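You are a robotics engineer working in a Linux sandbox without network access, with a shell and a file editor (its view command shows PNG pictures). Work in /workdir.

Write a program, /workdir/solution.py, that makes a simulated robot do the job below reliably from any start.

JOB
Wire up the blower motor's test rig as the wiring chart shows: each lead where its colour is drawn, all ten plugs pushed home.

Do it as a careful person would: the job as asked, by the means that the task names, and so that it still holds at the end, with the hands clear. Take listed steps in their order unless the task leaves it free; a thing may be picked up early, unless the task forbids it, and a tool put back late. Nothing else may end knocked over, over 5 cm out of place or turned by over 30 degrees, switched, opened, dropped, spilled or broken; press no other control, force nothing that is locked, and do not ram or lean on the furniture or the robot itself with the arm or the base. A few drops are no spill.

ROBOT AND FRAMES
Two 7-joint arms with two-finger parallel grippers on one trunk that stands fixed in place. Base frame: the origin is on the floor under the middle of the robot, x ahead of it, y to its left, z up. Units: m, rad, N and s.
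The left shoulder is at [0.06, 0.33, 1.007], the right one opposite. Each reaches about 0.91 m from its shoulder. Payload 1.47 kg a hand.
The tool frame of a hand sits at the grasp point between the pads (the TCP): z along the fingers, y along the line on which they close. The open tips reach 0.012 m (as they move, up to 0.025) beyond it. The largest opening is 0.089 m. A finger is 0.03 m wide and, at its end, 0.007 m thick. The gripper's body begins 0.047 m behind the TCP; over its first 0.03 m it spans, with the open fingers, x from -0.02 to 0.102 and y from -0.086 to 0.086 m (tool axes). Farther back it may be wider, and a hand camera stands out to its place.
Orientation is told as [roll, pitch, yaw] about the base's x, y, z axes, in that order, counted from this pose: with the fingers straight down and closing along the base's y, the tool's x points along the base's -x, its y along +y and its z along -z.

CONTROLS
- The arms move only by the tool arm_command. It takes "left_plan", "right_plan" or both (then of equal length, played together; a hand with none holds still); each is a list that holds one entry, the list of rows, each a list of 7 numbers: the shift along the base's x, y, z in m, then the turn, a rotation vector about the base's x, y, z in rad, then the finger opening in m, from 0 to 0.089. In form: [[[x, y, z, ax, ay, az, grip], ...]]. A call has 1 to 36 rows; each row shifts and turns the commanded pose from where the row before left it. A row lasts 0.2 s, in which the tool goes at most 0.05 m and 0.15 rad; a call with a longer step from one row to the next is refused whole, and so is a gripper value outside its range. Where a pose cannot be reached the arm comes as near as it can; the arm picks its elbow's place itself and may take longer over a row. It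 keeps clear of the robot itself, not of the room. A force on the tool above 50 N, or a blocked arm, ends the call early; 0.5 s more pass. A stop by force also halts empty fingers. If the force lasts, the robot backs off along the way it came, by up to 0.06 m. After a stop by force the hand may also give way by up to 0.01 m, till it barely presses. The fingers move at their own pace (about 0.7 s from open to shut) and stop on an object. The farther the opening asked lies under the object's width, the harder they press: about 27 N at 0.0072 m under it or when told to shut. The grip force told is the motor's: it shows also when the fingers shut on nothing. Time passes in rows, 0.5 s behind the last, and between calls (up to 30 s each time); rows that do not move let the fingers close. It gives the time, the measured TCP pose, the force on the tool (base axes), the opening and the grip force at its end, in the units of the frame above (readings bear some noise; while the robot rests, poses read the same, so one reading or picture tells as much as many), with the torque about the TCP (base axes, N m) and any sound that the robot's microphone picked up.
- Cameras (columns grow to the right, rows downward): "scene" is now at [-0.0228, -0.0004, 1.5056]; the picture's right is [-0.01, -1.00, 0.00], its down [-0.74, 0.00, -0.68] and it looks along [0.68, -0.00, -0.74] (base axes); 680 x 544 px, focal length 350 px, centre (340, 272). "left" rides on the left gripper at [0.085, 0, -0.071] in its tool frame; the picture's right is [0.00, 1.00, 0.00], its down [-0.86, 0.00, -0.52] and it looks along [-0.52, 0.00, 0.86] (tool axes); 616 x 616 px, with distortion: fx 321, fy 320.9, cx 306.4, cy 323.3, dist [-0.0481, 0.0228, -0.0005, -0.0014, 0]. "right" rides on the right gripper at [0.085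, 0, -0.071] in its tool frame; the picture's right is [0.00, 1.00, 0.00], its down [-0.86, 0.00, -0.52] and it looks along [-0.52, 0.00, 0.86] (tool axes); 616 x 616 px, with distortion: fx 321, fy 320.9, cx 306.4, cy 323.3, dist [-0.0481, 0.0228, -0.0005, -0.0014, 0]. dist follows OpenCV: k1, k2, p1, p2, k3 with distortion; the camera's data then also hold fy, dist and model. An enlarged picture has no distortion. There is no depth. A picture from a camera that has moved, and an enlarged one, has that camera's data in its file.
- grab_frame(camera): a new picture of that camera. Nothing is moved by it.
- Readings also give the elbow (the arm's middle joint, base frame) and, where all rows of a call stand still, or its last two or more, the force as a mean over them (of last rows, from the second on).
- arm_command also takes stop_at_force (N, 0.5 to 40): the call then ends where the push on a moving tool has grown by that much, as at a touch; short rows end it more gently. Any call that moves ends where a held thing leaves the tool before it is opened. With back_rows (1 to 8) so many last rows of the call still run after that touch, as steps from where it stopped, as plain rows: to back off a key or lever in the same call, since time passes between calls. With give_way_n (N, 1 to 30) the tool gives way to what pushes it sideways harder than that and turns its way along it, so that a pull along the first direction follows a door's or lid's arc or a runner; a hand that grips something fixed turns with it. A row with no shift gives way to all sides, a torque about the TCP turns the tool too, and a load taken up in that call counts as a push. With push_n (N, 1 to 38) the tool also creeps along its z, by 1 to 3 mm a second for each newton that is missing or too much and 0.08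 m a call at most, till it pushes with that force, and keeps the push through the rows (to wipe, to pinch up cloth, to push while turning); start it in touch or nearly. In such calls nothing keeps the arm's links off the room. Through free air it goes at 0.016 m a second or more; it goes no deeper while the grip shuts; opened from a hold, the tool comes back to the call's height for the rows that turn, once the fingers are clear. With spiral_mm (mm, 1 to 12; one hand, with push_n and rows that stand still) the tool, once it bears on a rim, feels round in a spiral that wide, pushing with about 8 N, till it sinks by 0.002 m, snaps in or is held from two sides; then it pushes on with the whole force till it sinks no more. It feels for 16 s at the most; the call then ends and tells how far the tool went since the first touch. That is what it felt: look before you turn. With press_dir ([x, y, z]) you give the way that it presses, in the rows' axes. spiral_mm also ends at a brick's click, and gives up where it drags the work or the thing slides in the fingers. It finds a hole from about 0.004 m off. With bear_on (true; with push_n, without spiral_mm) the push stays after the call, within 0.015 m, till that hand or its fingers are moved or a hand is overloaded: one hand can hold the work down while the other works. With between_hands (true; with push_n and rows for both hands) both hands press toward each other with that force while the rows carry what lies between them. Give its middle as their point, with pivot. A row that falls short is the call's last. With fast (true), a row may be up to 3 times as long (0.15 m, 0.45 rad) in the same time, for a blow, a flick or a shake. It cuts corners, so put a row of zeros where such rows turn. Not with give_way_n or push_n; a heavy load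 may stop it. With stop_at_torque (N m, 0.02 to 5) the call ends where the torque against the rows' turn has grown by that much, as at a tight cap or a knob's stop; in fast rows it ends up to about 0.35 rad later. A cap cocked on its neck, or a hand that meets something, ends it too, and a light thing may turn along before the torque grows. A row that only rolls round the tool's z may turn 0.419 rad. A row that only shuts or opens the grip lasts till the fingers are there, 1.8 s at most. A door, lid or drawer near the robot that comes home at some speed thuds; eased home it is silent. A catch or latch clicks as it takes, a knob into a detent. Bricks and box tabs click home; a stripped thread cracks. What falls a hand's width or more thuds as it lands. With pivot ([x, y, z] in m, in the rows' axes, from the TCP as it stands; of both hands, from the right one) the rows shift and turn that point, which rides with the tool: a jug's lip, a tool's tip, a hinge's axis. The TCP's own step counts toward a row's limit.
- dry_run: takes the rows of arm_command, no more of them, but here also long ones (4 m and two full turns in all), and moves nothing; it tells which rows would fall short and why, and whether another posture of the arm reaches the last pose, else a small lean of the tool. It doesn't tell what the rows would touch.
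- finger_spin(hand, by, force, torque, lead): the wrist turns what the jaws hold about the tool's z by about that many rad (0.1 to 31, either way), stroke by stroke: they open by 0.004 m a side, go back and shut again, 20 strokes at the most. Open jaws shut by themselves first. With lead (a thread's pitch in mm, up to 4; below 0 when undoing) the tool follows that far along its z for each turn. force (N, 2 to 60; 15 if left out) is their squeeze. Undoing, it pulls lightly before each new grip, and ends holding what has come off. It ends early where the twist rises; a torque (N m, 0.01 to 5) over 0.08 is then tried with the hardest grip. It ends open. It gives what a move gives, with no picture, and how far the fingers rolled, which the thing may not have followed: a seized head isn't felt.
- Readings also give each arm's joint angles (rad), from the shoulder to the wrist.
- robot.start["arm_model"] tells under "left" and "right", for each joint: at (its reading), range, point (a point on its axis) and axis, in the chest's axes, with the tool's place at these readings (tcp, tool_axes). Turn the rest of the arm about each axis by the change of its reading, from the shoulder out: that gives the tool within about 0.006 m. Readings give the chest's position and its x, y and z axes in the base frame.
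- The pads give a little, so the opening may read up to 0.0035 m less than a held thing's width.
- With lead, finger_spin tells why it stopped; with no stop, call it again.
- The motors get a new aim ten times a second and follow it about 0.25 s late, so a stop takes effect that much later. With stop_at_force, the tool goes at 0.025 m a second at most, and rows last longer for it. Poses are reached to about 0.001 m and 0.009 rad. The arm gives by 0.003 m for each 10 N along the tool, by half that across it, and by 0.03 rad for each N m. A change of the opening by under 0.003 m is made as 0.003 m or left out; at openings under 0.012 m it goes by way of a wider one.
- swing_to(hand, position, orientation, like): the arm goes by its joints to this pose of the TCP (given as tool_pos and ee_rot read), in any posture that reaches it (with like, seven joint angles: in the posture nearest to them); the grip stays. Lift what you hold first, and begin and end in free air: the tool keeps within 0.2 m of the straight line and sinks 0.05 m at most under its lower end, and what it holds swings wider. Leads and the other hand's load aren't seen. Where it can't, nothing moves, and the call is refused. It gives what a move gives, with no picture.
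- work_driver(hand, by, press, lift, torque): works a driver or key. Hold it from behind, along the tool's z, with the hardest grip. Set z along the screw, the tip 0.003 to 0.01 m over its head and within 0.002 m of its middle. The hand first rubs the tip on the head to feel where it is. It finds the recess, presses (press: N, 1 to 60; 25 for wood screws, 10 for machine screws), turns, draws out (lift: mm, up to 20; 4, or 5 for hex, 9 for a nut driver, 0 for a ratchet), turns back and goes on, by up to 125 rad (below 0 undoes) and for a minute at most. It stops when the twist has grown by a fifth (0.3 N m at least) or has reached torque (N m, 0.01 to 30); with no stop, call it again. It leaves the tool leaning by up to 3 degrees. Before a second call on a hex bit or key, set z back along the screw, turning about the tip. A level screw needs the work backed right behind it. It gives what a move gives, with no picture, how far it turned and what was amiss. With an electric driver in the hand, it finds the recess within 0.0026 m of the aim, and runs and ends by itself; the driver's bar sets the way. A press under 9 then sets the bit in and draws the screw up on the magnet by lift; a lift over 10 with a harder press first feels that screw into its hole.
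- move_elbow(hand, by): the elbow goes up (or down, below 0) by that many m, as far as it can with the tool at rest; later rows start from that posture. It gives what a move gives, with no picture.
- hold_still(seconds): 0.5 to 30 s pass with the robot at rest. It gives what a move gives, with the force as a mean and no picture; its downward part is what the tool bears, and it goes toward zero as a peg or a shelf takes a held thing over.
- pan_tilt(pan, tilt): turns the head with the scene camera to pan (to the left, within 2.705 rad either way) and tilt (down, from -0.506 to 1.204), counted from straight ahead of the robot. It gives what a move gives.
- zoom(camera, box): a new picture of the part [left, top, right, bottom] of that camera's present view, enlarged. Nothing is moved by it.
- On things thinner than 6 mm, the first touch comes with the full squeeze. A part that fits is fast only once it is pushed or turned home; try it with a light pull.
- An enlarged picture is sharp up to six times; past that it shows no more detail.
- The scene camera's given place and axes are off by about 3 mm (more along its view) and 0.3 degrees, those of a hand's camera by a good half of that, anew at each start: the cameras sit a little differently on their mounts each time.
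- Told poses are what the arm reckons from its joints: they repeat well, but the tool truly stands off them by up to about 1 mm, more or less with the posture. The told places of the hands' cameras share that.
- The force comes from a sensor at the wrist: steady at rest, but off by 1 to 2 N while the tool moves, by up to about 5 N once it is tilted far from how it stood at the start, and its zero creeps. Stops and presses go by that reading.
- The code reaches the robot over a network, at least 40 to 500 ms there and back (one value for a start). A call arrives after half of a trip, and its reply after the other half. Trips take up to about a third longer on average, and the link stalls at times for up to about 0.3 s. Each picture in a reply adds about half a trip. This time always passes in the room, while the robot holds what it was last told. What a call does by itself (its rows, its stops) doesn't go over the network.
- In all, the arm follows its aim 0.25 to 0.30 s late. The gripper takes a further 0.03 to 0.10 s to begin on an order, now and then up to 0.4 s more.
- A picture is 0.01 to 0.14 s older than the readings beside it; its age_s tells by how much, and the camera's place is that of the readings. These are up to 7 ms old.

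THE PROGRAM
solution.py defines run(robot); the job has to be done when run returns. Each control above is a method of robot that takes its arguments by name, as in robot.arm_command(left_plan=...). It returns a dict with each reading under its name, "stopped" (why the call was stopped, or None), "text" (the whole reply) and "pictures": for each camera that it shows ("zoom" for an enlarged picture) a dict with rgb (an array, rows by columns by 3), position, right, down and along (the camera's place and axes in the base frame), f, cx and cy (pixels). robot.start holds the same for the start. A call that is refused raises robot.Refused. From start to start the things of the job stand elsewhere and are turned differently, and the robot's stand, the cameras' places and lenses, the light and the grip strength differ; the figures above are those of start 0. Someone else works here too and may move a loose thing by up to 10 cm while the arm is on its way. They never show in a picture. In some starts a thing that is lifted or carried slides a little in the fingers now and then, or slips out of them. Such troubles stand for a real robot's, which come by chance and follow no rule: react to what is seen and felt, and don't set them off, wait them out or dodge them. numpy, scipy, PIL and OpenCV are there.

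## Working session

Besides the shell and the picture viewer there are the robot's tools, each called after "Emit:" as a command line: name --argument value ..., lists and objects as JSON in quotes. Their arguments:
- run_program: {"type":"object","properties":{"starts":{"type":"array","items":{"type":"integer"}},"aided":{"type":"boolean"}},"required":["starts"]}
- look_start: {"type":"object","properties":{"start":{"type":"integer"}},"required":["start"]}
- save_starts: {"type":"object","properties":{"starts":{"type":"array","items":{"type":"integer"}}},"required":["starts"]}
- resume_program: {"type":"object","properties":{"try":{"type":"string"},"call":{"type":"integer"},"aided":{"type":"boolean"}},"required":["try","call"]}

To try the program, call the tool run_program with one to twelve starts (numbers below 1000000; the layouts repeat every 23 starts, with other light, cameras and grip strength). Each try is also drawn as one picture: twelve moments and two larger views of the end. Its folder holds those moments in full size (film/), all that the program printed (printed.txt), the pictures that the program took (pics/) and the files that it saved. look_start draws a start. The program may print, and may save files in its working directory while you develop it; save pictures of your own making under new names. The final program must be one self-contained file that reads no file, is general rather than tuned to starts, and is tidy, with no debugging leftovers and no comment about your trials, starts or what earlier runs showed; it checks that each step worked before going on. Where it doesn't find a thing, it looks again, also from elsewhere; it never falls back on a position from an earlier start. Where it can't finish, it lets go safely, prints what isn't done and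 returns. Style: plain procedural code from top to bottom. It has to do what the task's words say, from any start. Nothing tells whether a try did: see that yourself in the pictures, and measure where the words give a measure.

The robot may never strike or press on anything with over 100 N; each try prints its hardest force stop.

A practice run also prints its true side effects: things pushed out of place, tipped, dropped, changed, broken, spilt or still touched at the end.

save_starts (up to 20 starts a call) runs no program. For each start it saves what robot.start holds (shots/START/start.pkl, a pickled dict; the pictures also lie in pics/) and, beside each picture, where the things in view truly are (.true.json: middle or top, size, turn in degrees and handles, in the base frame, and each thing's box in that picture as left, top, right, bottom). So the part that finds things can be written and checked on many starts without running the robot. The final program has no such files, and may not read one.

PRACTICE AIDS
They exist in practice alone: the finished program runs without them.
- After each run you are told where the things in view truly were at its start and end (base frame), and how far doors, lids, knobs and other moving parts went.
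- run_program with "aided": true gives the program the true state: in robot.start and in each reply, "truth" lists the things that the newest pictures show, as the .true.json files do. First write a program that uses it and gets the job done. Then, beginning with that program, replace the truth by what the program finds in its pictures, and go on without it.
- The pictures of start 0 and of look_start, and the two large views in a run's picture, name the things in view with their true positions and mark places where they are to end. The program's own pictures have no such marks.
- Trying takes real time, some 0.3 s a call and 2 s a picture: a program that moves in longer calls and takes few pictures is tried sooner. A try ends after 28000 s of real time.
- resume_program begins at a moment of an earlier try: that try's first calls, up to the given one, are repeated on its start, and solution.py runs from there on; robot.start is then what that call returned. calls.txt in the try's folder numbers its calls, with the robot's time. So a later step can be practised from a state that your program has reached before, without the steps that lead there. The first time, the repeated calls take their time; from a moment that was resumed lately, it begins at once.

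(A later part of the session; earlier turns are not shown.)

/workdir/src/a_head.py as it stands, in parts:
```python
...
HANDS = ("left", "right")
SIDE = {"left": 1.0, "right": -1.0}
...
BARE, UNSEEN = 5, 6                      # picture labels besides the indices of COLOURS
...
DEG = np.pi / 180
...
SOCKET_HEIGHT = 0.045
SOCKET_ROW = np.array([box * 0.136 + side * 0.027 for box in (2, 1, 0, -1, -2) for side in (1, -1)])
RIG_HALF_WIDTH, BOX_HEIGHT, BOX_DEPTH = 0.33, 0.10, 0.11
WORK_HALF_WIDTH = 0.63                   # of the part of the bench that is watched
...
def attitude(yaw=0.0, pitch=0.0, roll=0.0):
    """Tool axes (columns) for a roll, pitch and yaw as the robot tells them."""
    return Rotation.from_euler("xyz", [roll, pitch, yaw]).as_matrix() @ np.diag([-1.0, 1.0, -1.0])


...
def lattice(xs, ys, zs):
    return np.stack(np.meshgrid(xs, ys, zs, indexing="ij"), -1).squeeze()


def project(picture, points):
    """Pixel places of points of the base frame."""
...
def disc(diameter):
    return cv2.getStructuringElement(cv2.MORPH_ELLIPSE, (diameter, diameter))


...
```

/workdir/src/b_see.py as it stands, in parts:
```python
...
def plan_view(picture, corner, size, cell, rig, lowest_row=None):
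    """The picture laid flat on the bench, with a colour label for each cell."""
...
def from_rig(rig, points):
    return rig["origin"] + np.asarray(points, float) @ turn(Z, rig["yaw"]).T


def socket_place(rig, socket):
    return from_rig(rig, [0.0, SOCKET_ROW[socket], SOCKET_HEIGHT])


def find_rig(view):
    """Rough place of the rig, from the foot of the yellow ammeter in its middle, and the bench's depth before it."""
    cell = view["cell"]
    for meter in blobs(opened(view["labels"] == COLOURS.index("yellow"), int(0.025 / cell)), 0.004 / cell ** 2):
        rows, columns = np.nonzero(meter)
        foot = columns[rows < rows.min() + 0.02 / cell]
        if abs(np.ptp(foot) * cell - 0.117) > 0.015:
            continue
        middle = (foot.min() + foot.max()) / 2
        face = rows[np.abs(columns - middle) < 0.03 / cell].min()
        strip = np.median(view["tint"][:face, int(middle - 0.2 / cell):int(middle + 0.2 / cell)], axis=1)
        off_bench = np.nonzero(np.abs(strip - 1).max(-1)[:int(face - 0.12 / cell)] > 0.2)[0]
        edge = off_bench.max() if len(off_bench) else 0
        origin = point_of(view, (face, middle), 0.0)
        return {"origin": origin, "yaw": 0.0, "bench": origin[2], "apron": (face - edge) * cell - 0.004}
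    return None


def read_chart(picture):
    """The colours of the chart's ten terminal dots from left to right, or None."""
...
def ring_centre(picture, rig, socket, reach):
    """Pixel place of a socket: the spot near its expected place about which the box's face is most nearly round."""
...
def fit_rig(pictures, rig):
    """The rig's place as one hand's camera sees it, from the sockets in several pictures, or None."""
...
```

```bash
cd /workdir; cat > src/c_move.py <<'E'


# ---------------------------------------------------------------- moving

def call(job, control, **arguments):
    """Uses one of the robot's controls and keeps its readings and what was heard."""
    reply = getattr(job["robot"], control)(**arguments)
    job["now"].update(reply)
    job["sounds"] += str(reply.get("heard", ""))
    return reply


def pose_of(job, hand):
    roll, pitch, yaw = job["now"][hand + "_ee_rot"]
    return np.array(job["now"][hand + "_tool_pos"]), attitude(yaw, pitch, roll)


def rows_through(start, poses, grip, step, twist):
    rows = []
    for (place, axes), (next_place, next_axes) in zip([start, *poses], poses):
        shift, spin = next_place - place, Rotation.from_matrix(next_axes @ axes.T).as_rotvec()
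        count = max(1, int(np.ceil(max(np.linalg.norm(shift) / step, np.linalg.norm(spin) / twist))))
        rows += [[*map(float, shift / count), *map(float, spin / count), float(grip)]] * count
    return rows


def move(job, hand, poses, grip, step=0.045, guard=None):
    """Takes the tool through the poses; True if it came to the last one."""
    rows = rows_through(pose_of(job, hand), poses, grip, step, 0.13)
    options = {"stop_at_force": guard} if guard else {}
    for first in range(0, len(rows), 36):
        if call(job, "arm_command", **{hand + "_plan": [rows[first:first + 36]]}, **options)["stopped"]:
            return False
    place, axes = pose_of(job, hand)
    askew = Rotation.from_matrix(axes @ poses[-1][1].T).magnitude()
    return np.linalg.norm(place - poses[-1][0]) < 0.005 and askew < 4 * DEG


def set_grip(job, hand, grip):
    call(job, "arm_command", **{hand + "_plan": [[[0.0] * 6 + [float(grip)]]]})
    return job["now"][hand + "_finger_gap"]


def look(job, camera):
    return call(job, "grab_frame", camera=camera)["pictures"][camera]


def zoom_on(job, camera, picture, points):
    """An enlarged picture of the part of a camera's view that holds the points."""
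    uv = project(picture, points)
    size = picture["rgb"].shape[1::-1]
    box = [*np.clip(uv.min(0), 0, size), *np.clip(uv.max(0), 0, size)]
    return call(job, "zoom", camera=camera, box=[float(value) for value in box])["pictures"]["zoom"]


def park(job, hand):
    """Swings the arm out of the head camera's view, into the posture in which it works."""
    place = np.array([0.34, SIDE[hand] * 0.58, 0.98])
    if np.linalg.norm(pose_of(job, hand)[0] - place) > 0.01:
        call(job, "swing_to", hand=hand, position=place.tolist(), orientation=[0.0, 0.0, SIDE[hand] * 0.6],
             like=[-1.6, 0.6, 1.6, 2.2, -0.6, 1.3, -2.3])
E
cat > src/x_collect.py <<'E'

import pickle
def run(robot):
    job={"robot":robot,"now":dict(robot.start),"sounds":""}
    for h in HANDS: park(job,h)
    call(job,"pan_tilt",pan=0.0,tilt=0.76)
    sc=look(job,"scene"); D={'scene':sc}
    P=[zoom_on(job,"scene",sc,lattice([0.47,0.75],ys,[0.72]).reshape(-1,3)) for ys in ([-0.70,0.03],[-0.03,0.72])]
    D['tiles']=P; D['truth']=robot.start.get('truth')
    vs=[plan_view(p,(0.40,-0.8),(0.45,1.6),0.001,{'bench':0.72}) for p in P]
    v=dict(vs[0]); b=vs[1]; take=(v['labels']==UNSEEN)
    v['labels']=np.where(take,b['labels'],v['labels']); v['tint']=np.where(take[...,None],b['tint'],v['tint'])
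    rig=find_rig(v); D['rig']=rig
    D['chart']=zoom_on(job,"scene",sc,from_rig(rig,lattice([0.2],[-0.36,0.36],[0.15,0.45]).reshape(-1,3)))
    if abs(rig['origin'][1]+0.09)<0.003:
      with open('dry.txt','w') as f:
        for y in (0.2,0.1,0.0):
            for yaw in (-40,-50,-60,-70,-80):
                poses=[(np.array([0.6,y,0.86]),attitude(yaw*DEG,-12*DEG)),(np.array([0.6,y,0.748]),attitude(yaw*DEG,-12*DEG))]
                r=robot.dry_run(left_plan=[rows_through(pose_of(job,'left'),poses,0.03,4,4)])
                print(y,yaw,{k:v for k,v in r.items() if k not in('truth','text')},file=f)
        print(r['text'],file=f)
        for x,z,yaw in ((0.665,0.787,0),(0.64,0.748,90),(0.56,0.748,90)):
            for y in (-0.03,-0.06,-0.09,-0.12,-0.15):
                poses=[(np.array([x,y,0.86]),attitude(yaw*DEG,-12*DEG)),(np.array([x,y,z]),attitude(yaw*DEG,-12*DEG))]
                r=robot.dry_run(left_plan=[rows_through(pose_of(job,'left'),poses,0.03,4,4)])
                print(x,y,yaw,{k:v for k,v in r.items() if k not in('truth','text')},file=f)
    for h in HANDS:
        D[h]=[]
        for y in np.linspace(rig['origin'][1]+SIDE[h]*0.26,-SIDE[h]*0.03,4):
            ok=move(job,h,[(np.array([rig['origin'][0]-0.055,y,0.885]),attitude(0,-12*DEG))],0.089)
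            if not ok: print('short',h,y)
            D[h].append(look(job,h))
        park(job,h)
    pickle.dump(D,open('data.pkl','wb'))
E
cat src/a_head.py src/b_see.py src/c_move.py src/x_collect.py > solution.py
```

```text
(no output)
```

Emit:
run_program --starts '[23,24,25,26,27,28,29,30,31,32,33,34]'

```text
start 23: the program ran to its end; ended at 38 s after 25 calls; force stops 0; side effects: none; picture: runs/010_start23/film.png
truly, at the start (base frame, m): green test lead middle [0.66, 0.305, 0.723]; green plug middle [0.671, 0.488, 0.726], turned -4.0 degrees; green plug middle [0.647, 0.122, 0.726], turned 176.0 degrees; red test lead middle [0.563, -0.138, 0.723]; red plug middle [0.522, 0.041, 0.726], turned 13.0 degrees; red plug middle [0.604, -0.316, 0.726], turned -167.0 degrees; blue test lead middle [0.639, 0.173, 0.723]; blue plug middle [0.678, 0.352, 0.726], turned -17.0 degrees; blue plug middle [0.612, -0.009, 0.726], turned 173.0 degrees; black test lead middle [0.57, -0.241, 0.723]; black plug middle [0.548, -0.059, 0.726], turned 6.0 degrees; black plug middle [0.593, -0.423, 0.726], turned -173.0 degrees; yellow test lead middle [0.572, 0.251, 0.723]; yellow plug middle [0.555, 0.434, 0.726], turned 5.0 degrees; yellow plug middle [0.589, 0.069, 0.726], turned -175.0 degrees
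truly, at the end (base frame, m): green test lead middle [0.66, 0.305, 0.723]; green plug middle [0.671, 0.488, 0.726], turned -4.0 degrees; green plug middle [0.647, 0.122, 0.726], turned 176.0 degrees; red test lead middle [0.563, -0.138, 0.723]; red plug middle [0.522, 0.041, 0.726], turned 13.0 degrees; red plug middle [0.604, -0.316, 0.726], turned -167.0 degrees; blue test lead middle [0.639, 0.173, 0.723]; blue plug middle [0.678, 0.352, 0.726], turned -17.0 degrees; blue plug middle [0.612, -0.009, 0.726], turned 173.0 degrees; black test lead middle [0.57, -0.241, 0.723]; black plug middle [0.548, -0.059, 0.726], turned 6.0 degrees; black plug middle [0.593, -0.423, 0.726], turned -173.0 degrees; yellow test lead middle [0.572, 0.251, 0.723]; yellow plug middle [0.555, 0.434, 0.726], turned 5.0 degrees; yellow plug middle [0.589, 0.069, 0.726], turned -175.0 degrees

start 24: the program ran to its end; ended at 37 s after 25 calls; force stops 0; side effects: none; picture: runs/010_start24/film.png
truly, at the start (base frame, m): green test lead middle [0.533, 0.137, 0.723]; green plug middle [0.541, 0.321, 0.726], turned -3.0 degrees; green plug middle [0.524, -0.046, 0.726], turned 177.0 degrees; red test lead middle [0.666, -0.325, 0.723]; red plug middle [0.639, -0.143, 0.726], turned 9.0 degrees; blue test lead middle [0.576, 0.128, 0.723]; blue plug middle [0.577, 0.311, 0.726], turned -1.0 degrees; blue plug middle [0.574, -0.056, 0.726], turned 179.0 degrees; black test lead middle [0.589, -0.334, 0.723]; black plug middle [0.586, -0.15, 0.726], turned 1.0 degrees; black plug middle [0.592, -0.517, 0.726], turned -179.0 degrees; yellow test lead middle [0.648, 0.228, 0.723]; yellow plug middle [0.634, 0.411, 0.726], turned 4.0 degrees; yellow plug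 middle [0.662, 0.045, 0.726], turned -176.0 degrees
truly, at the end (base frame, m): green test lead middle [0.533, 0.137, 0.723]; green plug middle [0.541, 0.321, 0.726], turned -3.0 degrees; green plug middle [0.524, -0.046, 0.726], turned 177.0 degrees; red test lead middle [0.666, -0.325, 0.723]; red plug middle [0.639, -0.143, 0.726], turned 9.0 degrees; red plug middle [0.694, -0.506, 0.726], turned -172.0 degrees; blue test lead middle [0.576, 0.128, 0.723]; blue plug middle [0.577, 0.311, 0.726], turned -1.0 degrees; blue plug middle [0.574, -0.056, 0.726], turned 179.0 degrees; black test lead middle [0.589, -0.334, 0.723]; black plug middle [0.586, -0.15, 0.726], turned 1.0 degrees; black plug middle [0.592, -0.517, 0.726], turned -179.0 degrees; yellow test lead middle [0.648, 0.228, 0.723]; yellow plug middle [0.634, 0.411, 0.726], turned 4.0 degrees; yellow plug middle [0.662, 0.045, 0.726], turned -176.0 degrees

start 25: the program ran to its end; ended at 43 s after 25 calls; force stops 0; side effects: none; picture: runs/010_start25/film.png
truly, at the start (base frame, m): green test lead middle [0.54, 0.3, 0.723]; green plug middle [0.564, 0.482, 0.726], turned -7.0 degrees; green plug middle [0.517, 0.118, 0.726], turned 173.0 degrees; red test lead middle [0.603, -0.109, 0.723]; red plug middle [0.657, 0.066, 0.726], turned -17.0 degrees; red plug middle [0.55, -0.285, 0.726], turned 163.0 degrees; blue test lead middle [0.682, 0.324, 0.723]; blue plug middle [0.718, 0.504, 0.726], turned -11.0 degrees; blue plug middle [0.646, 0.144, 0.726], turned 169.0 degrees; black test lead middle [0.611, -0.255, 0.723]; black plug middle [0.65, -0.076, 0.726], turned -12.0 degrees; black plug middle [0.573, -0.434, 0.726], turned 168.0 degrees; yellow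 test lead middle [0.598, 0.203, 0.723]; yellow plug middle [0.646, 0.38, 0.726], turned -15.0 degrees; yellow plug middle [0.551, 0.025, 0.726], turned 165.0 degrees
truly, at the end (base frame, m): green test lead middle [0.54, 0.3, 0.723]; green plug middle [0.564, 0.482, 0.726], turned -7.0 degrees; green plug middle [0.517, 0.118, 0.726], turned 173.0 degrees; red test lead middle [0.603, -0.109, 0.723]; red plug middle [0.657, 0.066, 0.726], turned -17.0 degrees; red plug middle [0.55, -0.285, 0.726], turned 163.0 degrees; blue test lead middle [0.682, 0.324, 0.723]; blue plug middle [0.718, 0.504, 0.726], turned -11.0 degrees; blue plug middle [0.646, 0.144, 0.726], turned 169.0 degrees; black test lead middle [0.611, -0.255, 0.723]; black plug middle [0.65, -0.076, 0.726], turned -12.0 degrees; black plug middle [0.573, -0.434, 0.726], turned 168.0 degrees; yellow test lead middle [0.598, 0.203, 0.723]; yellow plug middle [0.646, 0.38, 0.726], turned -15.0 degrees; yellow plug middle [0.551, 0.025, 0.726], turned 165.0 degrees

start 26: the program ran to its end; ended at 46 s after 25 calls; force stops 0; side effects: none; picture: runs/010_start26/film.png
truly, at the start (base frame, m): green test lead middle [0.592, 0.135, 0.723]; green plug middle [0.538, 0.31, 0.726], turned 16.0 degrees; green plug middle [0.643, -0.041, 0.726], turned -166.0 degrees; red test lead middle [0.619, -0.293, 0.723]; red plug middle [0.653, -0.113, 0.726], turned -4.0 degrees; red plug middle [0.577, -0.472, 0.726], turned 170.0 degrees; blue test lead middle [0.616, 0.238, 0.723]; blue plug middle [0.574, 0.414, 0.726], turned 6.0 degrees; blue plug middle [0.658, 0.063, 0.726], turned -175.0 degrees; black test lead middle [0.663, -0.287, 0.724]; black plug middle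 [0.59, -0.119, 0.726], turned 30.0 degrees; black plug middle [0.7, -0.464, 0.726], turned -172.0 degrees; yellow test lead middle [0.62, 0.257, 0.724]; yellow plug middle [0.636, 0.438, 0.726], turned -2.0 degrees; yellow plug middle [0.554, 0.092, 0.726], turned 145.0 degrees
truly, at the end (base frame, m): green test lead middle [0.592, 0.135, 0.723]; green plug middle [0.538, 0.31, 0.726], turned 16.0 degrees; green plug middle [0.643, -0.041, 0.726], turned -166.0 degrees; red test lead middle [0.619, -0.293, 0.723]; red plug middle [0.653, -0.113, 0.726], turned -4.0 degrees; red plug middle [0.577, -0.472, 0.726], turned 170.0 degrees; blue test lead middle [0.616, 0.238, 0.723]; blue plug middle [0.574, 0.414, 0.726], turned 6.0 degrees; blue plug middle [0.658, 0.063, 0.726], turned -175.0 degrees; black test lead middle [0.663, -0.287, 0.724]; black plug middle [0.59, -0.119, 0.726], turned 30.0 degrees; black plug middle [0.7, -0.464, 0.726], turned -172.0 degrees; yellow test lead middle [0.62, 0.257, 0.724]; yellow plug middle [0.636, 0.438, 0.726], turned -2.0 degrees; yellow plug middle [0.554, 0.092, 0.726], turned 145.0 degrees

start 27: the program ran to its end; ended at 36 s after 25 calls; force stops 0; side effects: none; picture: runs/010_start27/film.png
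truly, at the start (base frame, m): green test lead middle [0.622, 0.035, 0.723]; green plug middle [0.636, 0.218, 0.726], turned -4.0 degrees; green plug middle [0.607, -0.148, 0.726], turned 175.0 degrees; red test lead middle [0.64, -0.22, 0.724]; red plug middle [0.663, -0.039, 0.726], turned -10.0 degrees; red plug middle [0.61, -0.401, 0.726], turned 169.0 degrees; blue test lead middle [0.616, 0.207, 0.723]; blue plug middle [0.666, 0.383, 0.726], turned -16.0 degrees; blue plug middle [0.565, 0.031, 0.726], turned 164.0 degrees; black test lead middle [0.64, -0.344, 0.723]; black plug middle [0.667, -0.164, 0.726], turned -18.0 degrees; black plug middle [0.629, -0.526, 0.726], turned 175.0 degrees; yellow test lead middle [0.68, 0.255, 0.723]; yellow plug middle [0.719, 0.435, 0.726], turned -10.0 degrees; yellow plug middle [0.659, 0.073, 0.726], turned -180.0 degrees
truly, at the end (base frame, m): green test lead middle [0.622, 0.035, 0.723]; green plug middle [0.636, 0.218, 0.726], turned -4.0 degrees; green plug middle [0.607, -0.148, 0.726], turned 175.0 degrees; red test lead middle [0.64, -0.22, 0.724]; red plug middle [0.663, -0.039, 0.726], turned -10.0 degrees; red plug middle [0.61, -0.401, 0.726], turned 169.0 degrees; blue test lead middle [0.616, 0.207, 0.723]; blue plug middle [0.666, 0.383, 0.726], turned -16.0 degrees; blue plug middle [0.565, 0.031, 0.726], turned 164.0 degrees; black test lead middle [0.64, -0.344, 0.723]; black plug middle [0.667, -0.164, 0.726], turned -18.0 degrees; black plug middle [0.629, -0.526, 0.726], turned 175.0 degrees; yellow test lead middle [0.68, 0.255, 0.723]; yellow plug middle [0.719, 0.435, 0.726], turned -10.0 degrees; yellow plug middle [0.659, 0.073, 0.726], turned -180.0 degrees

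start 28: the program ran to its end; ended at 37 s after 25 calls; force stops 0; side effects: none; picture: runs/010_start28/film.png
truly, at the start (base frame, m): green test lead middle [0.631, 0.136, 0.723]; green plug middle [0.63, 0.32, 0.726], turned 0.0 degrees; green plug middle [0.633, -0.047, 0.726], turned -180.0 degrees; red test lead middle [0.608, -0.296, 0.723]; red plug middle [0.646, -0.116, 0.726], turned -10.0 degrees; red plug middle [0.576, -0.477, 0.726], turned 176.0 degrees; blue test lead middle [0.599, 0.31, 0.723]; blue plug middle [0.606, 0.493, 0.726], turned -2.0 degrees; blue plug middle [0.595, 0.127, 0.726], turned 178.0 degrees; black test lead middle [0.594, -0.303, 0.724]; black plug middle [0.551, -0.128, 0.726], turned 3.0 degrees; black plug middle [0.656, -0.475, 0.726], turned -163.0 degrees; yellow test lead middle [0.583, 0.21, 0.724]; yellow plug middle [0.625, 0.387, 0.726], turned -14.0 degrees; yellow plug middle [0.541, 0.031, 0.726], turned 166.0 degrees
truly, at the end (base frame, m): green test lead middle [0.631, 0.136, 0.723]; green plug middle [0.63, 0.32, 0.726], turned 0.0 degrees; green plug middle [0.633, -0.047, 0.726], turned -180.0 degrees; red test lead middle [0.608, -0.296, 0.723]; red plug middle [0.646, -0.116, 0.726], turned -10.0 degrees; red plug middle [0.576, -0.477, 0.726], turned 176.0 degrees; blue test lead middle [0.599, 0.31, 0.723]; blue plug middle [0.606, 0.493, 0.726], turned -2.0 degrees; blue plug middle [0.595, 0.127, 0.726], turned 178.0 degrees; black test lead middle [0.594, -0.303, 0.724]; black plug middle [0.551, -0.128, 0.726], turned 3.0 degrees; black plug middle [0.656, -0.475, 0.726], turned -163.0 degrees; yellow test lead middle [0.583, 0.21, 0.724]; yellow plug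 middle [0.625, 0.387, 0.726], turned -14.0 degrees; yellow plug middle [0.541, 0.031, 0.726], turned 166.0 degrees

start 29: the program ran to its end; ended at 35 s after 25 calls; force stops 0; side effects: none; picture: runs/010_start29/film.png
truly, at the start (base frame, m): green test lead middle [0.525, 0.359, 0.723]; green plug middle [0.549, 0.541, 0.726], turned -9.0 degrees; green plug middle [0.508, 0.177, 0.726], turned 176.0 degrees; red test lead middle [0.57, -0.219, 0.723]; red plug middle [0.53, -0.04, 0.726], turned 13.0 degrees; red plug middle [0.611, -0.398, 0.726], turned -167.0 degrees; blue test lead middle [0.592, 0.288, 0.723]; blue plug middle [0.567, 0.461, 0.726], turned 25.0 degrees; blue plug middle [0.519, 0.133, 0.726], turned 137.0 degrees; black test lead middle [0.664, -0.179, 0.723]; black plug middle [0.636, 0.003, 0.726], turned 9.0 degrees; black plug middle [0.692, -0.36, 0.726], turned -171.0 degrees; yellow test lead middle [0.665, 0.281, 0.723]; yellow plug middle [0.697, 0.462, 0.726], turned -10.0 degrees; yellow plug middle [0.632, 0.1, 0.726], turned 170.0 degrees
truly, at the end (base frame, m): green test lead middle [0.525, 0.359, 0.723]; green plug middle [0.549, 0.541, 0.726], turned -9.0 degrees; green plug middle [0.508, 0.177, 0.726], turned 176.0 degrees; red test lead middle [0.57, -0.219, 0.723]; red plug middle [0.53, -0.04, 0.726], turned 13.0 degrees; red plug middle [0.611, -0.398, 0.726], turned -167.0 degrees; blue test lead middle [0.592, 0.288, 0.723]; blue plug middle [0.567, 0.461, 0.726], turned 25.0 degrees; blue plug middle [0.519, 0.133, 0.726], turned 137.0 degrees; black test lead middle [0.664, -0.179, 0.723]; black plug middle [0.636, 0.003, 0.726], turned 9.0 degrees; black plug middle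 [0.692, -0.36, 0.726], turned -171.0 degrees; yellow test lead middle [0.665, 0.281, 0.723]; yellow plug middle [0.697, 0.462, 0.726], turned -10.0 degrees; yellow plug middle [0.632, 0.1, 0.726], turned 170.0 degrees

start 30: the program ran to its end; ended at 38 s after 25 calls; force stops 0; side effects: none; picture: runs/010_start30/film.png
truly, at the start (base frame, m): green test lead middle [0.528, 0.337, 0.723]; green plug middle [0.533, 0.52, 0.726], turned -2.0 degrees; green plug middle [0.523, 0.153, 0.726], turned 178.0 degrees; red test lead middle [0.622, -0.165, 0.723]; red plug middle [0.642, 0.018, 0.726], turned -6.0 degrees; red plug middle [0.603, -0.347, 0.726], turned 174.0 degrees; blue test lead middle [0.647, 0.433, 0.723]; blue plug middle [0.634, 0.616, 0.726], turned 4.0 degrees; blue plug middle [0.658, 0.25, 0.726], turned -176.0 degrees; black test lead middle [0.603, -0.047, 0.723]; black plug middle [0.649, 0.131, 0.726], turned -14.0 degrees; black plug middle [0.558, -0.225, 0.726], turned 166.0 degrees; yellow test lead middle [0.589, 0.321, 0.723]; yellow plug middle [0.595, 0.504, 0.726], turned 1.0 degrees; yellow plug middle [0.563, 0.14, 0.726], turned 169.0 degrees
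truly, at the end (base frame, m): green test lead middle [0.528, 0.337, 0.723]; green plug middle [0.533, 0.52, 0.726], turned -2.0 degrees; green plug middle [0.523, 0.153, 0.726], turned 178.0 degrees; red test lead middle [0.622, -0.165, 0.723]; red plug middle [0.642, 0.018, 0.726], turned -6.0 degrees; red plug middle [0.603, -0.347, 0.726], turned 174.0 degrees; blue test lead middle [0.647, 0.433, 0.723]; blue plug middle [0.634, 0.616, 0.726], turned 4.0 degrees; blue plug middle [0.658, 0.25, 0.726], turned -176.0 degrees; black test lead middle [0.603, -0.047, 0.723]; black plug middle [0.649, 0.131, 0.726], turned -14.0 degrees; black plug middle [0.558, -0.225, 0.726], turned 166.0 degrees; yellow test lead middle [0.589, 0.321, 0.723]; yellow plug middle [0.595, 0.504, 0.726], turned 1.0 degrees; yellow plug middle [0.563, 0.14, 0.726], turned 169.0 degrees

start 31: the program ran to its end; ended at 37 s after 25 calls; force stops 0; side effects: none; picture: runs/010_start31/film.png
truly, at the start (base frame, m): green test lead middle [0.531, 0.418, 0.723]; green plug middle [0.548, 0.601, 0.726], turned -5.0 degrees; green plug middle [0.514, 0.235, 0.726], turned 175.0 degrees; red test lead middle [0.59, -0.191, 0.724]; red plug middle [0.602, -0.009, 0.726], turned -4.0 degrees; red plug middle [0.575, -0.374, 0.726], turned 175.0 degrees; blue test lead middle [0.549, 0.305, 0.723]; blue plug middle [0.543, 0.489, 0.726], turned 2.0 degrees; blue plug middle [0.556, 0.122, 0.726], turned -178.0 degrees; black test lead middle [0.584, -0.133, 0.723]; black plug middle [0.642, 0.042, 0.726], turned -18.0 degrees; black plug middle [0.533, -0.309, 0.726], turned 169.0 degrees; yellow test lead middle [0.661, 0.433, 0.723]; yellow plug middle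 [0.691, 0.614, 0.726], turned -10.0 degrees; yellow plug middle [0.63, 0.252, 0.726], turned 170.0 degrees
truly, at the end (base frame, m): green test lead middle [0.531, 0.418, 0.723]; green plug middle [0.548, 0.601, 0.726], turned -5.0 degrees; green plug middle [0.514, 0.235, 0.726], turned 175.0 degrees; red test lead middle [0.59, -0.191, 0.724]; red plug middle [0.602, -0.009, 0.726], turned -4.0 degrees; red plug middle [0.575, -0.374, 0.726], turned 175.0 degrees; blue test lead middle [0.549, 0.305, 0.723]; blue plug middle [0.543, 0.489, 0.726], turned 2.0 degrees; blue plug middle [0.556, 0.122, 0.726], turned -178.0 degrees; black test lead middle [0.584, -0.133, 0.723]; black plug middle [0.642, 0.042, 0.726], turned -18.0 degrees; black plug middle [0.533, -0.309, 0.726], turned 169.0 degrees; yellow test lead middle [0.661, 0.433, 0.723]; yellow plug middle [0.691, 0.614, 0.726], turned -10.0 degrees; yellow plug middle [0.63, 0.252, 0.726], turned 170.0 degrees

start 32: the program ran to its end; ended at 42 s after 25 calls; force stops 0; side effects: none; picture: runs/010_start32/film.png
truly, at the start (base frame, m): green test lead middle [0.519, 0.297, 0.723]; green plug middle [0.518, 0.48, 0.726], turned 0.0 degrees; green plug middle [0.52, 0.113, 0.726], turned -180.0 degrees; red test lead middle [0.634, -0.202, 0.724]; red plug middle [0.659, -0.02, 0.726], turned -5.0 degrees; red plug middle [0.61, -0.383, 0.726], turned 178.0 degrees; blue test lead middle [0.574, 0.336, 0.723]; blue plug middle [0.584, 0.519, 0.726], turned -3.0 degrees; blue plug middle [0.563, 0.153, 0.726], turned 177.0 degrees; black test lead middle [0.609, -0.182, 0.723]; black plug middle [0.568, -0.005, 0.726], turned 11.0 degrees; black plug middle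 [0.665, -0.356, 0.726], turned -163.0 degrees; yellow test lead middle [0.611, 0.221, 0.723]; yellow plug middle [0.609, 0.405, 0.726], turned 1.0 degrees; yellow plug middle [0.613, 0.038, 0.726], turned -179.0 degrees
truly, at the end (base frame, m): green test lead middle [0.519, 0.297, 0.723]; green plug middle [0.518, 0.48, 0.726], turned 0.0 degrees; green plug middle [0.52, 0.113, 0.726], turned -180.0 degrees; red test lead middle [0.634, -0.202, 0.724]; red plug middle [0.659, -0.02, 0.726], turned -5.0 degrees; red plug middle [0.61, -0.383, 0.726], turned 178.0 degrees; blue test lead middle [0.574, 0.336, 0.723]; blue plug middle [0.584, 0.519, 0.726], turned -3.0 degrees; blue plug middle [0.563, 0.153, 0.726], turned 177.0 degrees; black test lead middle [0.609, -0.182, 0.723]; black plug middle [0.568, -0.005, 0.726], turned 11.0 degrees; black plug middle [0.665, -0.356, 0.726], turned -163.0 degrees; yellow test lead middle [0.611, 0.221, 0.723]; yellow plug middle [0.609, 0.405, 0.726], turned 1.0 degrees; yellow plug middle [0.613, 0.038, 0.726], turned -179.0 degrees

start 33: the program ran to its end; ended at 39 s after 25 calls; force stops 0; side effects: none; picture: runs/010_start33/film.png
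truly, at the start (base frame, m): green test lead middle [0.595, 0.332, 0.723]; green plug middle [0.635, 0.511, 0.726], turned -13.0 degrees; green plug middle [0.553, 0.154, 0.726], turned 165.0 degrees; red test lead middle [0.617, -0.195, 0.723]; red plug middle [0.607, -0.012, 0.726], turned 3.0 degrees; red plug middle [0.627, -0.378, 0.726], turned -177.0 degrees; blue test lead middle [0.557, 0.25, 0.723]; blue plug middle [0.548, 0.434, 0.726], turned 3.0 degrees; blue plug middle [0.566, 0.067, 0.726], turned -177.0 degrees; black test lead middle [0.635, -0.296, 0.723]; black plug middle [0.64, -0.112, 0.726], turned -1.0 degrees; black plug middle [0.631, -0.479, 0.726], turned 179.0 degrees; yellow test lead middle [0.651, 0.249, 0.723]; yellow plug middle [0.695, 0.427, 0.726], turned -14.0 degrees; yellow plug middle [0.608, 0.071, 0.726], turned 166.0 degrees
truly, at the end (base frame, m): green test lead middle [0.595, 0.332, 0.723]; green plug middle [0.635, 0.511, 0.726], turned -13.0 degrees; green plug middle [0.553, 0.154, 0.726], turned 165.0 degrees; red test lead middle [0.617, -0.195, 0.723]; red plug middle [0.607, -0.012, 0.726], turned 3.0 degrees; red plug middle [0.627, -0.378, 0.726], turned -177.0 degrees; blue test lead middle [0.557, 0.25, 0.723]; blue plug middle [0.548, 0.434, 0.726], turned 3.0 degrees; blue plug middle [0.566, 0.067, 0.726], turned -177.0 degrees; black test lead middle [0.635, -0.296, 0.723]; black plug middle [0.64, -0.112, 0.726], turned -1.0 degrees; black plug middle [0.631, -0.479, 0.726], turned 179.0 degrees; yellow test lead middle [0.651, 0.249, 0.723]; yellow plug middle [0.695, 0.427, 0.726], turned -14.0 degrees; yellow plug middle [0.608, 0.071, 0.726], turned 166.0 degrees

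start 34: the program ran to its end; ended at 36 s after 25 calls; force stops 0; side effects: none; picture: runs/010_start34/film.png
truly, at the start (base frame, m): green test lead middle [0.637, 0.219, 0.723]; green plug middle [0.659, 0.401, 0.726], turned -7.0 degrees; green plug middle [0.616, 0.037, 0.726], turned 173.0 degrees; red test lead middle [0.628, -0.089, 0.723]; red plug middle [0.655, 0.092, 0.726], turned -8.0 degrees; red plug middle [0.602, -0.271, 0.726], turned 172.0 degrees; blue test lead middle [0.569, 0.274, 0.723]; blue plug middle [0.573, 0.456, 0.726], turned -4.0 degrees; blue plug middle [0.571, 0.092, 0.726], turned 178.0 degrees; black test lead middle [0.546, -0.214, 0.723]; black plug middle [0.576, -0.032, 0.726], turned -9.0 degrees; black plug middle [0.516, -0.395, 0.726], turned 171.0 degrees; yellow test lead middle [0.565, 0.213, 0.724]; yellow plug middle [0.605, 0.392, 0.726], turned -14.0 degrees; yellow plug middle [0.531, 0.033, 0.726], turned 169.0 degrees
truly, at the end (base frame, m): green test lead middle [0.637, 0.219, 0.723]; green plug middle [0.659, 0.401, 0.726], turned -7.0 degrees; green plug middle [0.616, 0.037, 0.726], turned 173.0 degrees; red test lead middle [0.628, -0.089, 0.723]; red plug middle [0.655, 0.092, 0.726], turned -8.0 degrees; red plug middle [0.602, -0.271, 0.726], turned 172.0 degrees; blue test lead middle [0.569, 0.274, 0.723]; blue plug middle [0.573, 0.456, 0.726], turned -4.0 degrees; blue plug middle [0.571, 0.092, 0.726], turned 178.0 degrees; black test lead middle [0.546, -0.214, 0.723]; black plug middle [0.576, -0.032, 0.726], turned -9.0 degrees; black plug middle [0.516, -0.395, 0.726], turned 171.0 degrees; yellow test lead middle [0.565, 0.213, 0.724]; yellow plug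 middle [0.605, 0.392, 0.726], turned -14.0 degrees; yellow plug middle [0.531, 0.033, 0.726], turned 169.0 degrees
```

```bash
cd /workdir; f=$(ls runs/010_start*/dry.txt | head -1); cut -c1-330 $f | sed -n '1p;3,5p;8,10p;13,19p;21,23p;26,28p;31,34p'; python3 - <<'E'
s=open('src/b_see.py').read()
s=s.replace("np.abs(strip - 1).max(-1)[:int(face - 0.12 / cell)] > 0.2","(np.ptp(strip, axis=-1) > 0.16 * strip.max(-1))[:int(face - 0.12 / cell)]")
open('src/b_see.py','w').write(s)
E
cat > t6.py <<'E'
exec(open('src/a_head.py').read()); exec(open('src/b_see.py').read())
import pickle,time
np.set_printoptions(precision=4,suppress=True,linewidth=200)
def merge(vs):
    v=dict(vs[0]); b=vs[1]; take=(v['labels']==UNSEEN)
    v['labels']=np.where(take,b['labels'],v['labels']); v['tint']=np.where(take[...,None],b['tint'],v['tint']); return v
for k in range(23,35):
    D=pickle.load(open(f'runs/010_start{k}/data.pkl','rb'))
    v=merge([plan_view(p,(0.40,-0.8),(0.45,1.6),0.001,{'bench':0.72}) for p in D['tiles']])
    rig=find_rig(v); ch=read_chart(D['chart']); s=f"{k} {rig['origin'][:2]} {rig['apron']:.3f} {ch and ''.join(c[0] if c!='black' else 'k' for c in ch)}"
    for h in HANDS:
        r=fit_rig(D[h],rig)
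        s+=' | None' if r is None else f" | {r['origin']} {r['yaw']/DEG:.2f} n{len(r['misses'])//2} {np.abs(r['misses']).max():.2f} {r['misses'].std():.2f}"
    print(s)
E
python3 t6.py
```

```text
23 [0.69   0.0165] 0.225 None | [0.6917 0.0089 0.7202] -0.03 n19 2.35 0.87 | [0.6881 0.0115 0.7206] 0.03 n19 1.87 0.73
24 [ 0.688  -0.0845] 0.224 None | [ 0.6888 -0.0916  0.7196] 0.17 n20 2.22 0.76 | [ 0.6894 -0.0914  0.7188] -0.15 n21 3.62 1.13
25 [0.685 0.011] 0.224 None | [0.6906 0.0075 0.7162] 0.03 n19 2.07 0.83 | [0.6911 0.0108 0.7206] -0.04 n19 2.02 0.73
26 [0.684 0.013] 0.221 None | [0.6939 0.0101 0.7161] 0.05 n19 2.31 0.85 | [0.6899 0.0127 0.717 ] 0.00 n19 1.99 0.73
27 [ 0.686  -0.0935] 0.221 None | [ 0.6905 -0.0912  0.7195] 0.05 n20 1.61 0.63 | [ 0.6906 -0.0914  0.7177] 0.01 n21 3.44 1.32
28 [0.687  0.0095] 0.222 ryrkygkbgb | [0.6891 0.011  0.7181] 0.06 n19 2.26 0.94 | [0.6889 0.0103 0.7202] 0.02 n19 2.40 0.79
29 [0.696  0.0595] 0.225 None | [0.6904 0.0616 0.7193] 0.15 n20 2.97 1.13 | [0.6899 0.0621 0.7204] -0.10 n19 1.92 0.76
30 [0.694 0.112] 0.223 None | [0.6892 0.1091 0.7202] 0.06 n22 2.84 1.19 | [0.6898 0.1116 0.7174] -0.14 n20 1.56 0.69
31 [0.688  0.1075] 0.223 None | [0.6939 0.1079 0.7137] 0.01 n22 2.34 0.75 | [0.6881 0.1093 0.7191] -0.03 n20 1.65 0.50
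32 [0.69   0.0535] 0.224 None | [0.6924 0.0572 0.7183] -0.11 n20 2.53 0.96 | [0.6932 0.0613 0.721 ] -0.15 n19 1.47 0.63
33 [0.679 0.007] 0.220 None | [0.6909 0.0086 0.7196] -0.11 n19 2.23 0.81 | [0.6916 0.0098 0.7175] -0.02 n19 1.99 0.81
34 [0.695  0.0615] 0.117 None | [0.689  0.0596 0.7227] 0.04 n20 3.35 1.27 | [0.6865 0.0601 0.7211] 0.04 n19 1.90 0.74ls: cannot access 'runs/010_start*/dry.txt': No such file or directory
```

```bash
cd /workdir; cat > t7.py <<'E'
exec(open('src/a_head.py').read()); exec(open('src/b_see.py').read())
import pickle,time
np.set_printoptions(precision=1,suppress=True,linewidth=200)
for k in (23,27,31):
    D=pickle.load(open(f'runs/010_start{k}/data.pkl','rb'))
    for h in HANDS[k%2:][:1]:
        r=fit_rig(D[h],D['rig'])
        for p in D[h]:
            s=f"{k} {h} y={p['position'][1]:+.3f} "
            for i in range(10):
                if abs(socket_place(r,i)[1]-p['position'][1])<0.175:
                    c=ring_centre(p,r,i,0.005)
                    if c is not None: s+=f"{i}:{project(p,socket_place(r,i))-c} "
            print(s)
ims=[pickle.load(open(f'runs/010_start{k}/data.pkl','rb')) for k in (23,27,34)]
cv2.imwrite('v/a.png',np.vstack([np.hstack([d['chart']['rgb'] for d in ims]),np.hstack([cv2.copyMakeBorder(d['left'][2]['rgb'],0,0,0,64,0) for d in ims])])[...,::-1])
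E
python3 t7.py
```

```text
23 right y=-0.244 6:[-1.9 -0.5] 7:[-1.2 -0.5] 8:[-1.7 -0.3] 9:[-1.2 -0.1] 
23 right y=-0.152 5:[ 0.  -0.3] 6:[-0.6 -0.2] 7:[-0.1 -0.1] 8:[-0.9  0.1] 9:[-0.5  0.2] 
23 right y=-0.062 4:[-0.  -0.1] 5:[ 0.7 -0. ] 6:[0.1 0. ] 7:[0.6 0.1] 8:[-0.1  0.3] 
23 right y=+0.030 2:[1.1 0.1] 3:[1.7 0.1] 4:[0.9 0.3] 5:[1.4 0.3] 6:[0.5 0.4] 
27 right y=-0.354 6:[-1.3  0.9] 7:[-1.3  0.5] 8:[-2.5  0.4] 9:[-2.2  0.2] 
27 right y=-0.224 4:[-0.6  0.4] 5:[-0.4  0.2] 6:[-1.4 -0.1] 7:[-1.2 -0.4] 8:[-2.1 -0.6] 9:[-1.9 -0.7] 
27 right y=-0.098 2:[2.  0.8] 3:[2.1 0.6] 4:[0.8 0.4] 5:[1.  0.3] 6:[-0.   0.1] 7:[ 0.3 -0.3] 
27 right y=+0.030 1:[ 3.4 -0.1] 2:[ 2.5 -0.4] 3:[ 2.7 -0.6] 4:[ 1.7 -0.7] 5:[ 2.1 -0.9] 
31 right y=-0.153 6:[-1.3  0. ] 7:[-0.9 -0.1] 8:[-1.6  0. ] 9:[-1.1 -0. ] 
31 right y=-0.092 5:[0.3 0.4] 6:[-0.4  0.3] 7:[0.2 0.2] 8:[-0.6  0.2] 9:[-0.1  0.2] 
31 right y=-0.031 4:[0.1 0.1] 5:[0.6 0. ] 6:[-0.1 -0.1] 7:[ 0.3 -0.2] 8:[-0.3 -0.2] 9:[ 0.1 -0.2] 
31 right y=+0.031 4:[ 0.5 -0. ] 5:[ 1.  -0.1] 6:[ 0.4 -0. ] 7:[ 0.8 -0.2] 8:[ 0.2 -0.2] 
```

View /workdir/v/a.png

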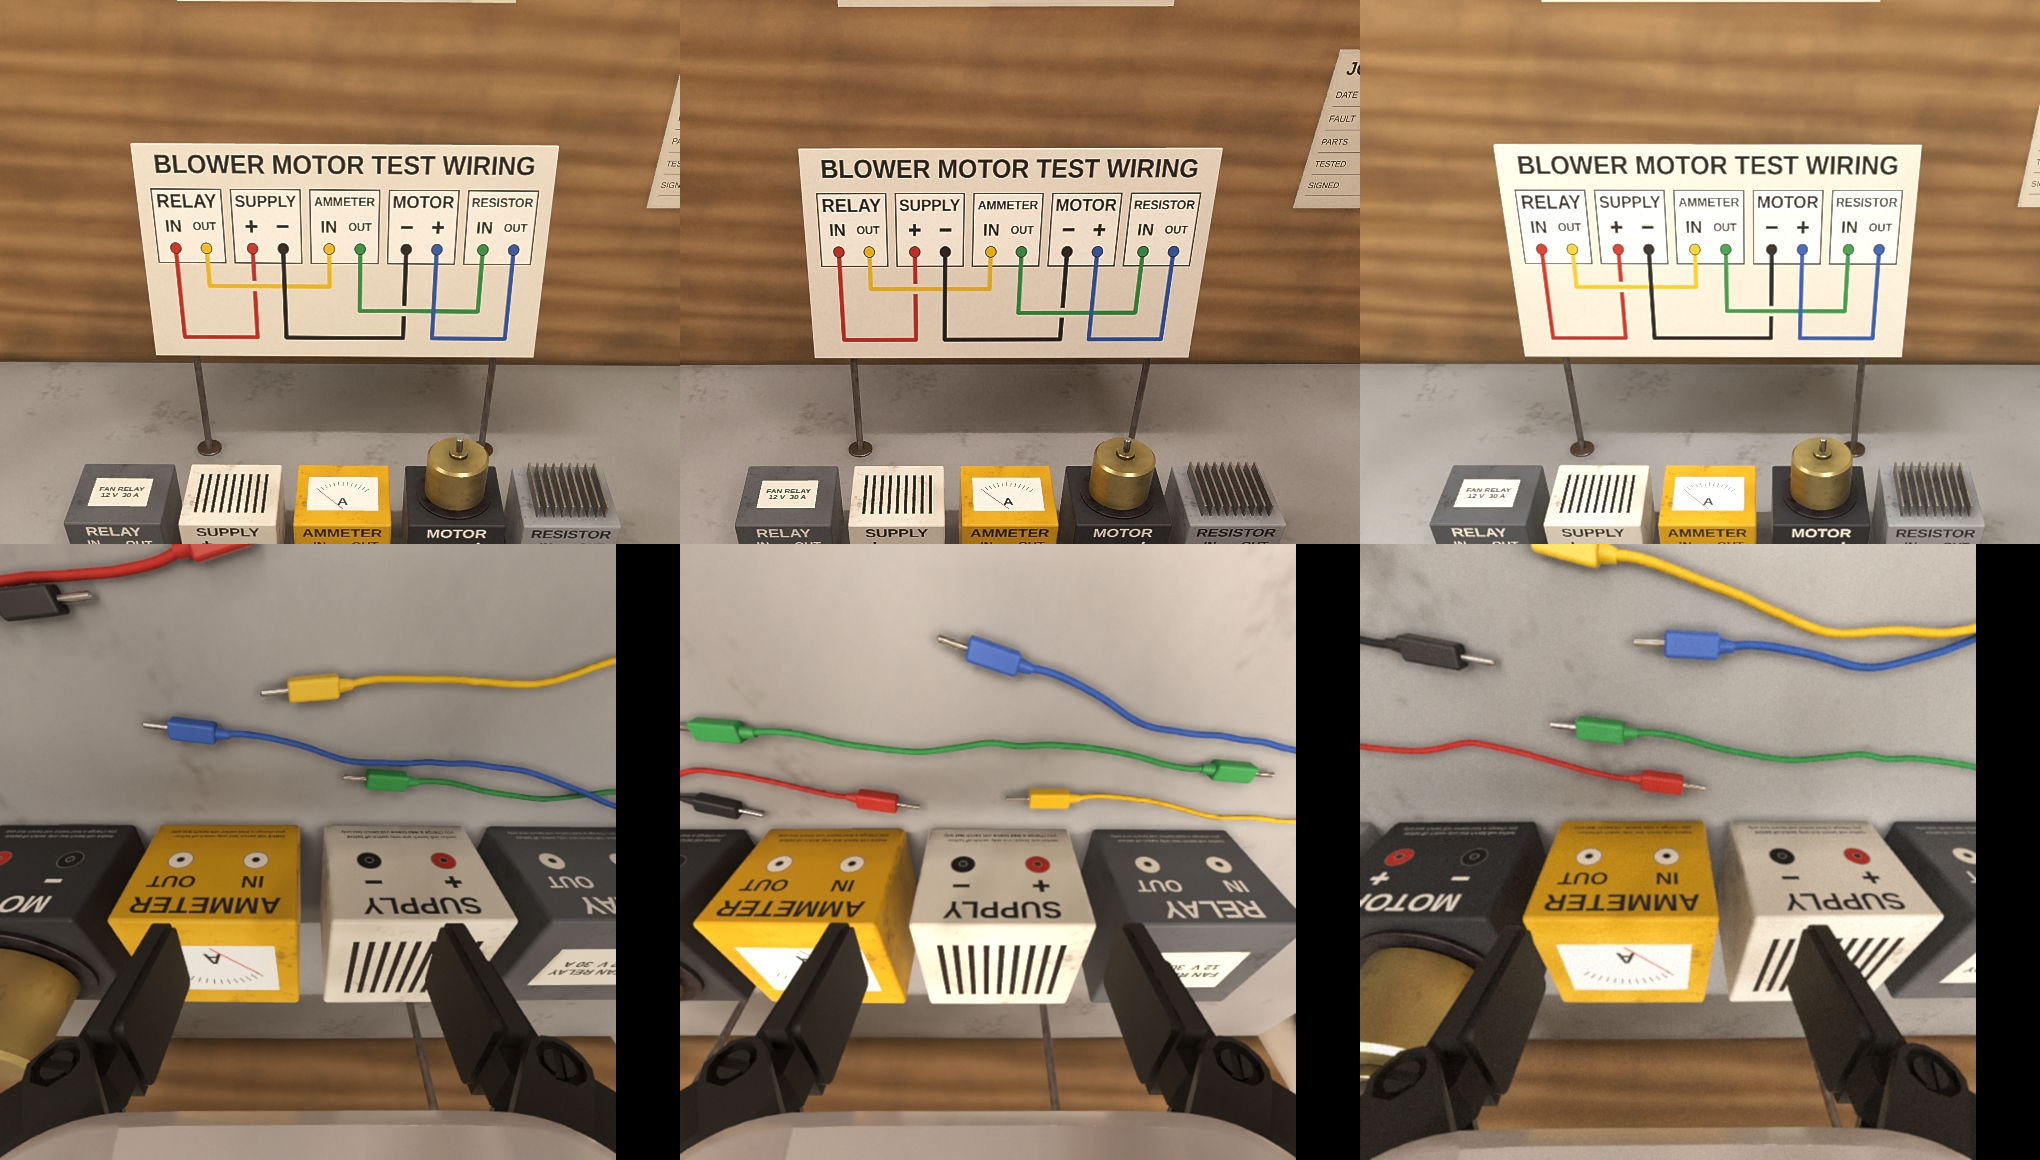

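```bash
cd /workdir; cat > t7.py <<'E'
exec(open('src/a_head.py').read()); exec(open('src/b_see.py').read())
import pickle,time
np.set_printoptions(precision=4,suppress=True,linewidth=200)
for k in (23,24,27,31,34):
    D=pickle.load(open(f'runs/010_start{k}/data.pkl','rb'))
    for h in HANDS:
        r=fit_rig(D[h],D['rig'])
        Sg=[(p,i,ring_centre(p,r,i,0.005)) for p in D[h] for i in range(10) if abs(socket_place(r,i)[1]-p['position'][1])<0.175]
        Sg=[s for s in Sg if s[2] is not None]
        def f(x):
            return np.concatenate([project(p,from_rig({'origin':x[:3],'yaw':x[3]},[0,(2-i//2)*x[4]+(1-2*(i%2))*x[5],0.045]))-c for p,i,c in Sg])
        s=least_squares(f,[*r['origin'],0,0.136,0.027],x_scale=1e-3); print(k,h,s.x,s.fun.std().round(2),abs(s.fun).max().round(2))
picture=D['chart']
rgb = cv2.GaussianBlur(picture["rgb"].astype(np.float32), (0, 0), 0.8)
paper = cv2.morphologyEx(rgb, cv2.MORPH_CLOSE, np.ones((27, 27)))
tint = rgb / np.maximum(paper, 1.0)
print(tint[248,[181,212,258,289,334,366,411,442,488,518]])
E
python3 t7.py
```

```text
23 left [ 0.6906  0.0096  0.7214 -0.0008  0.1349  0.027 ] 0.16 0.28
23 right [0.6872 0.0108 0.7217 0.0007 0.135  0.027 ] 0.21 0.49
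24 left [ 0.6873 -0.0902  0.7212  0.0022  0.1347  0.0269] 0.33 0.65
24 right [ 0.6883 -0.0917  0.72   -0.0028  0.1349  0.0269] 0.33 0.76
27 left [ 0.6893 -0.09    0.7207  0.0006  0.1349  0.0269] 0.24 0.53
27 right [ 0.6898 -0.0921  0.7185  0.0005  0.1347  0.027 ] 0.42 0.93
31 left [0.6932 0.108  0.7145 0.0001 0.1353 0.0271] 0.3 0.67
31 right [ 0.6871  0.1082  0.7202 -0.0003  0.135   0.027 ] 0.17 0.33
34 left [0.6884 0.0604 0.7235 0.0001 0.1348 0.027 ] 0.53 1.36
34 right [0.6854 0.059  0.7224 0.0009 0.1348 0.027 ] 0.15 0.32
[[0.9022 0.2697 0.2142]
 [0.9995 0.8465 0.1961]
 [0.8962 0.2707 0.2134]
 [0.2738 0.24   0.2141]
 [0.9996 0.8488 0.1958]
 [0.2955 0.6686 0.3373]
 [0.2584 0.2291 0.2005]
 [0.2888 0.431  0.772 ]
 [0.2871 0.6659 0.3331]
 [0.282  0.4184 0.7633]]
```

```bash
cd /workdir; sed -i 's/box \* 0.136/box * 0.135/; s/RIG_HALF_WIDTH, BOX_HEIGHT, BOX_DEPTH = 0.33,/RIG_HALF_WIDTH, BOX_HEIGHT, BOX_DEPTH = 0.328,/' src/a_head.py; cat > t7.py <<'E'
exec(open('src/a_head.py').read()); exec(open('src/b_see.py').read())
import pickle
D=pickle.load(open(f'runs/010_start34/data.pkl','rb'))
picture=D['chart']
rgb = cv2.GaussianBlur(picture["rgb"].astype(np.float32), (0, 0), 0.8)
paper = cv2.morphologyEx(rgb, cv2.MORPH_CLOSE, np.ones((27, 27)))
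tint = rgb / np.maximum(paper, 1.0)
on_paper = paper.min(-1) > 0.65 * np.percentile(paper.min(-1), 90)
depth = cv2.distanceTransform(np.uint8((tint.min(-1) < 0.62) & on_paper), cv2.DIST_L2, 5)
depth = cv2.GaussianBlur(depth, (0, 0), 1.0)
peaks = np.argwhere((depth == cv2.dilate(depth, disc(21))) & (depth > 2.0))
peaks = peaks[np.argsort(-depth[peaks[:, 0], peaks[:, 1]])[:44]]
print([(int(a),int(b),round(float(depth[a,b]),1)) for a,b in peaks])
E
python3 t7.py
```

```text
[(518, 122, 10.4), (539, 84, 8.6), (543, 465, 6.8), (543, 457, 6.8), (543, 445, 6.5), (543, 116, 6.4), (505, 85, 6.2), (472, 389, 6.0), (472, 311, 5.6), (491, 390, 5.3), (493, 390, 5.3), (492, 390, 5.3), (495, 390, 5.3), (496, 390, 5.3), (497, 390, 5.3), (494, 390, 5.3), (487, 308, 5.2), (249, 212, 4.7), (249, 334, 4.6), (470, 335, 4.6), (470, 334, 4.6), (470, 338, 4.6), (470, 336, 4.6), (470, 337, 4.6), (470, 342, 4.6), (470, 343, 4.6), (470, 344, 4.6), (470, 345, 4.6), (470, 349, 4.6), (470, 339, 4.6), (470, 340, 4.6), (470, 341, 4.6), (470, 365, 4.6), (470, 364, 4.6), (470, 363, 4.6), (471, 338, 4.6), (471, 337, 4.6), (471, 336, 4.6), (471, 335, 4.6), (471, 334, 4.6), (471, 333, 4.6), (471, 332, 4.6), (471, 331, 4.6), (471, 330, 4.6)]
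```

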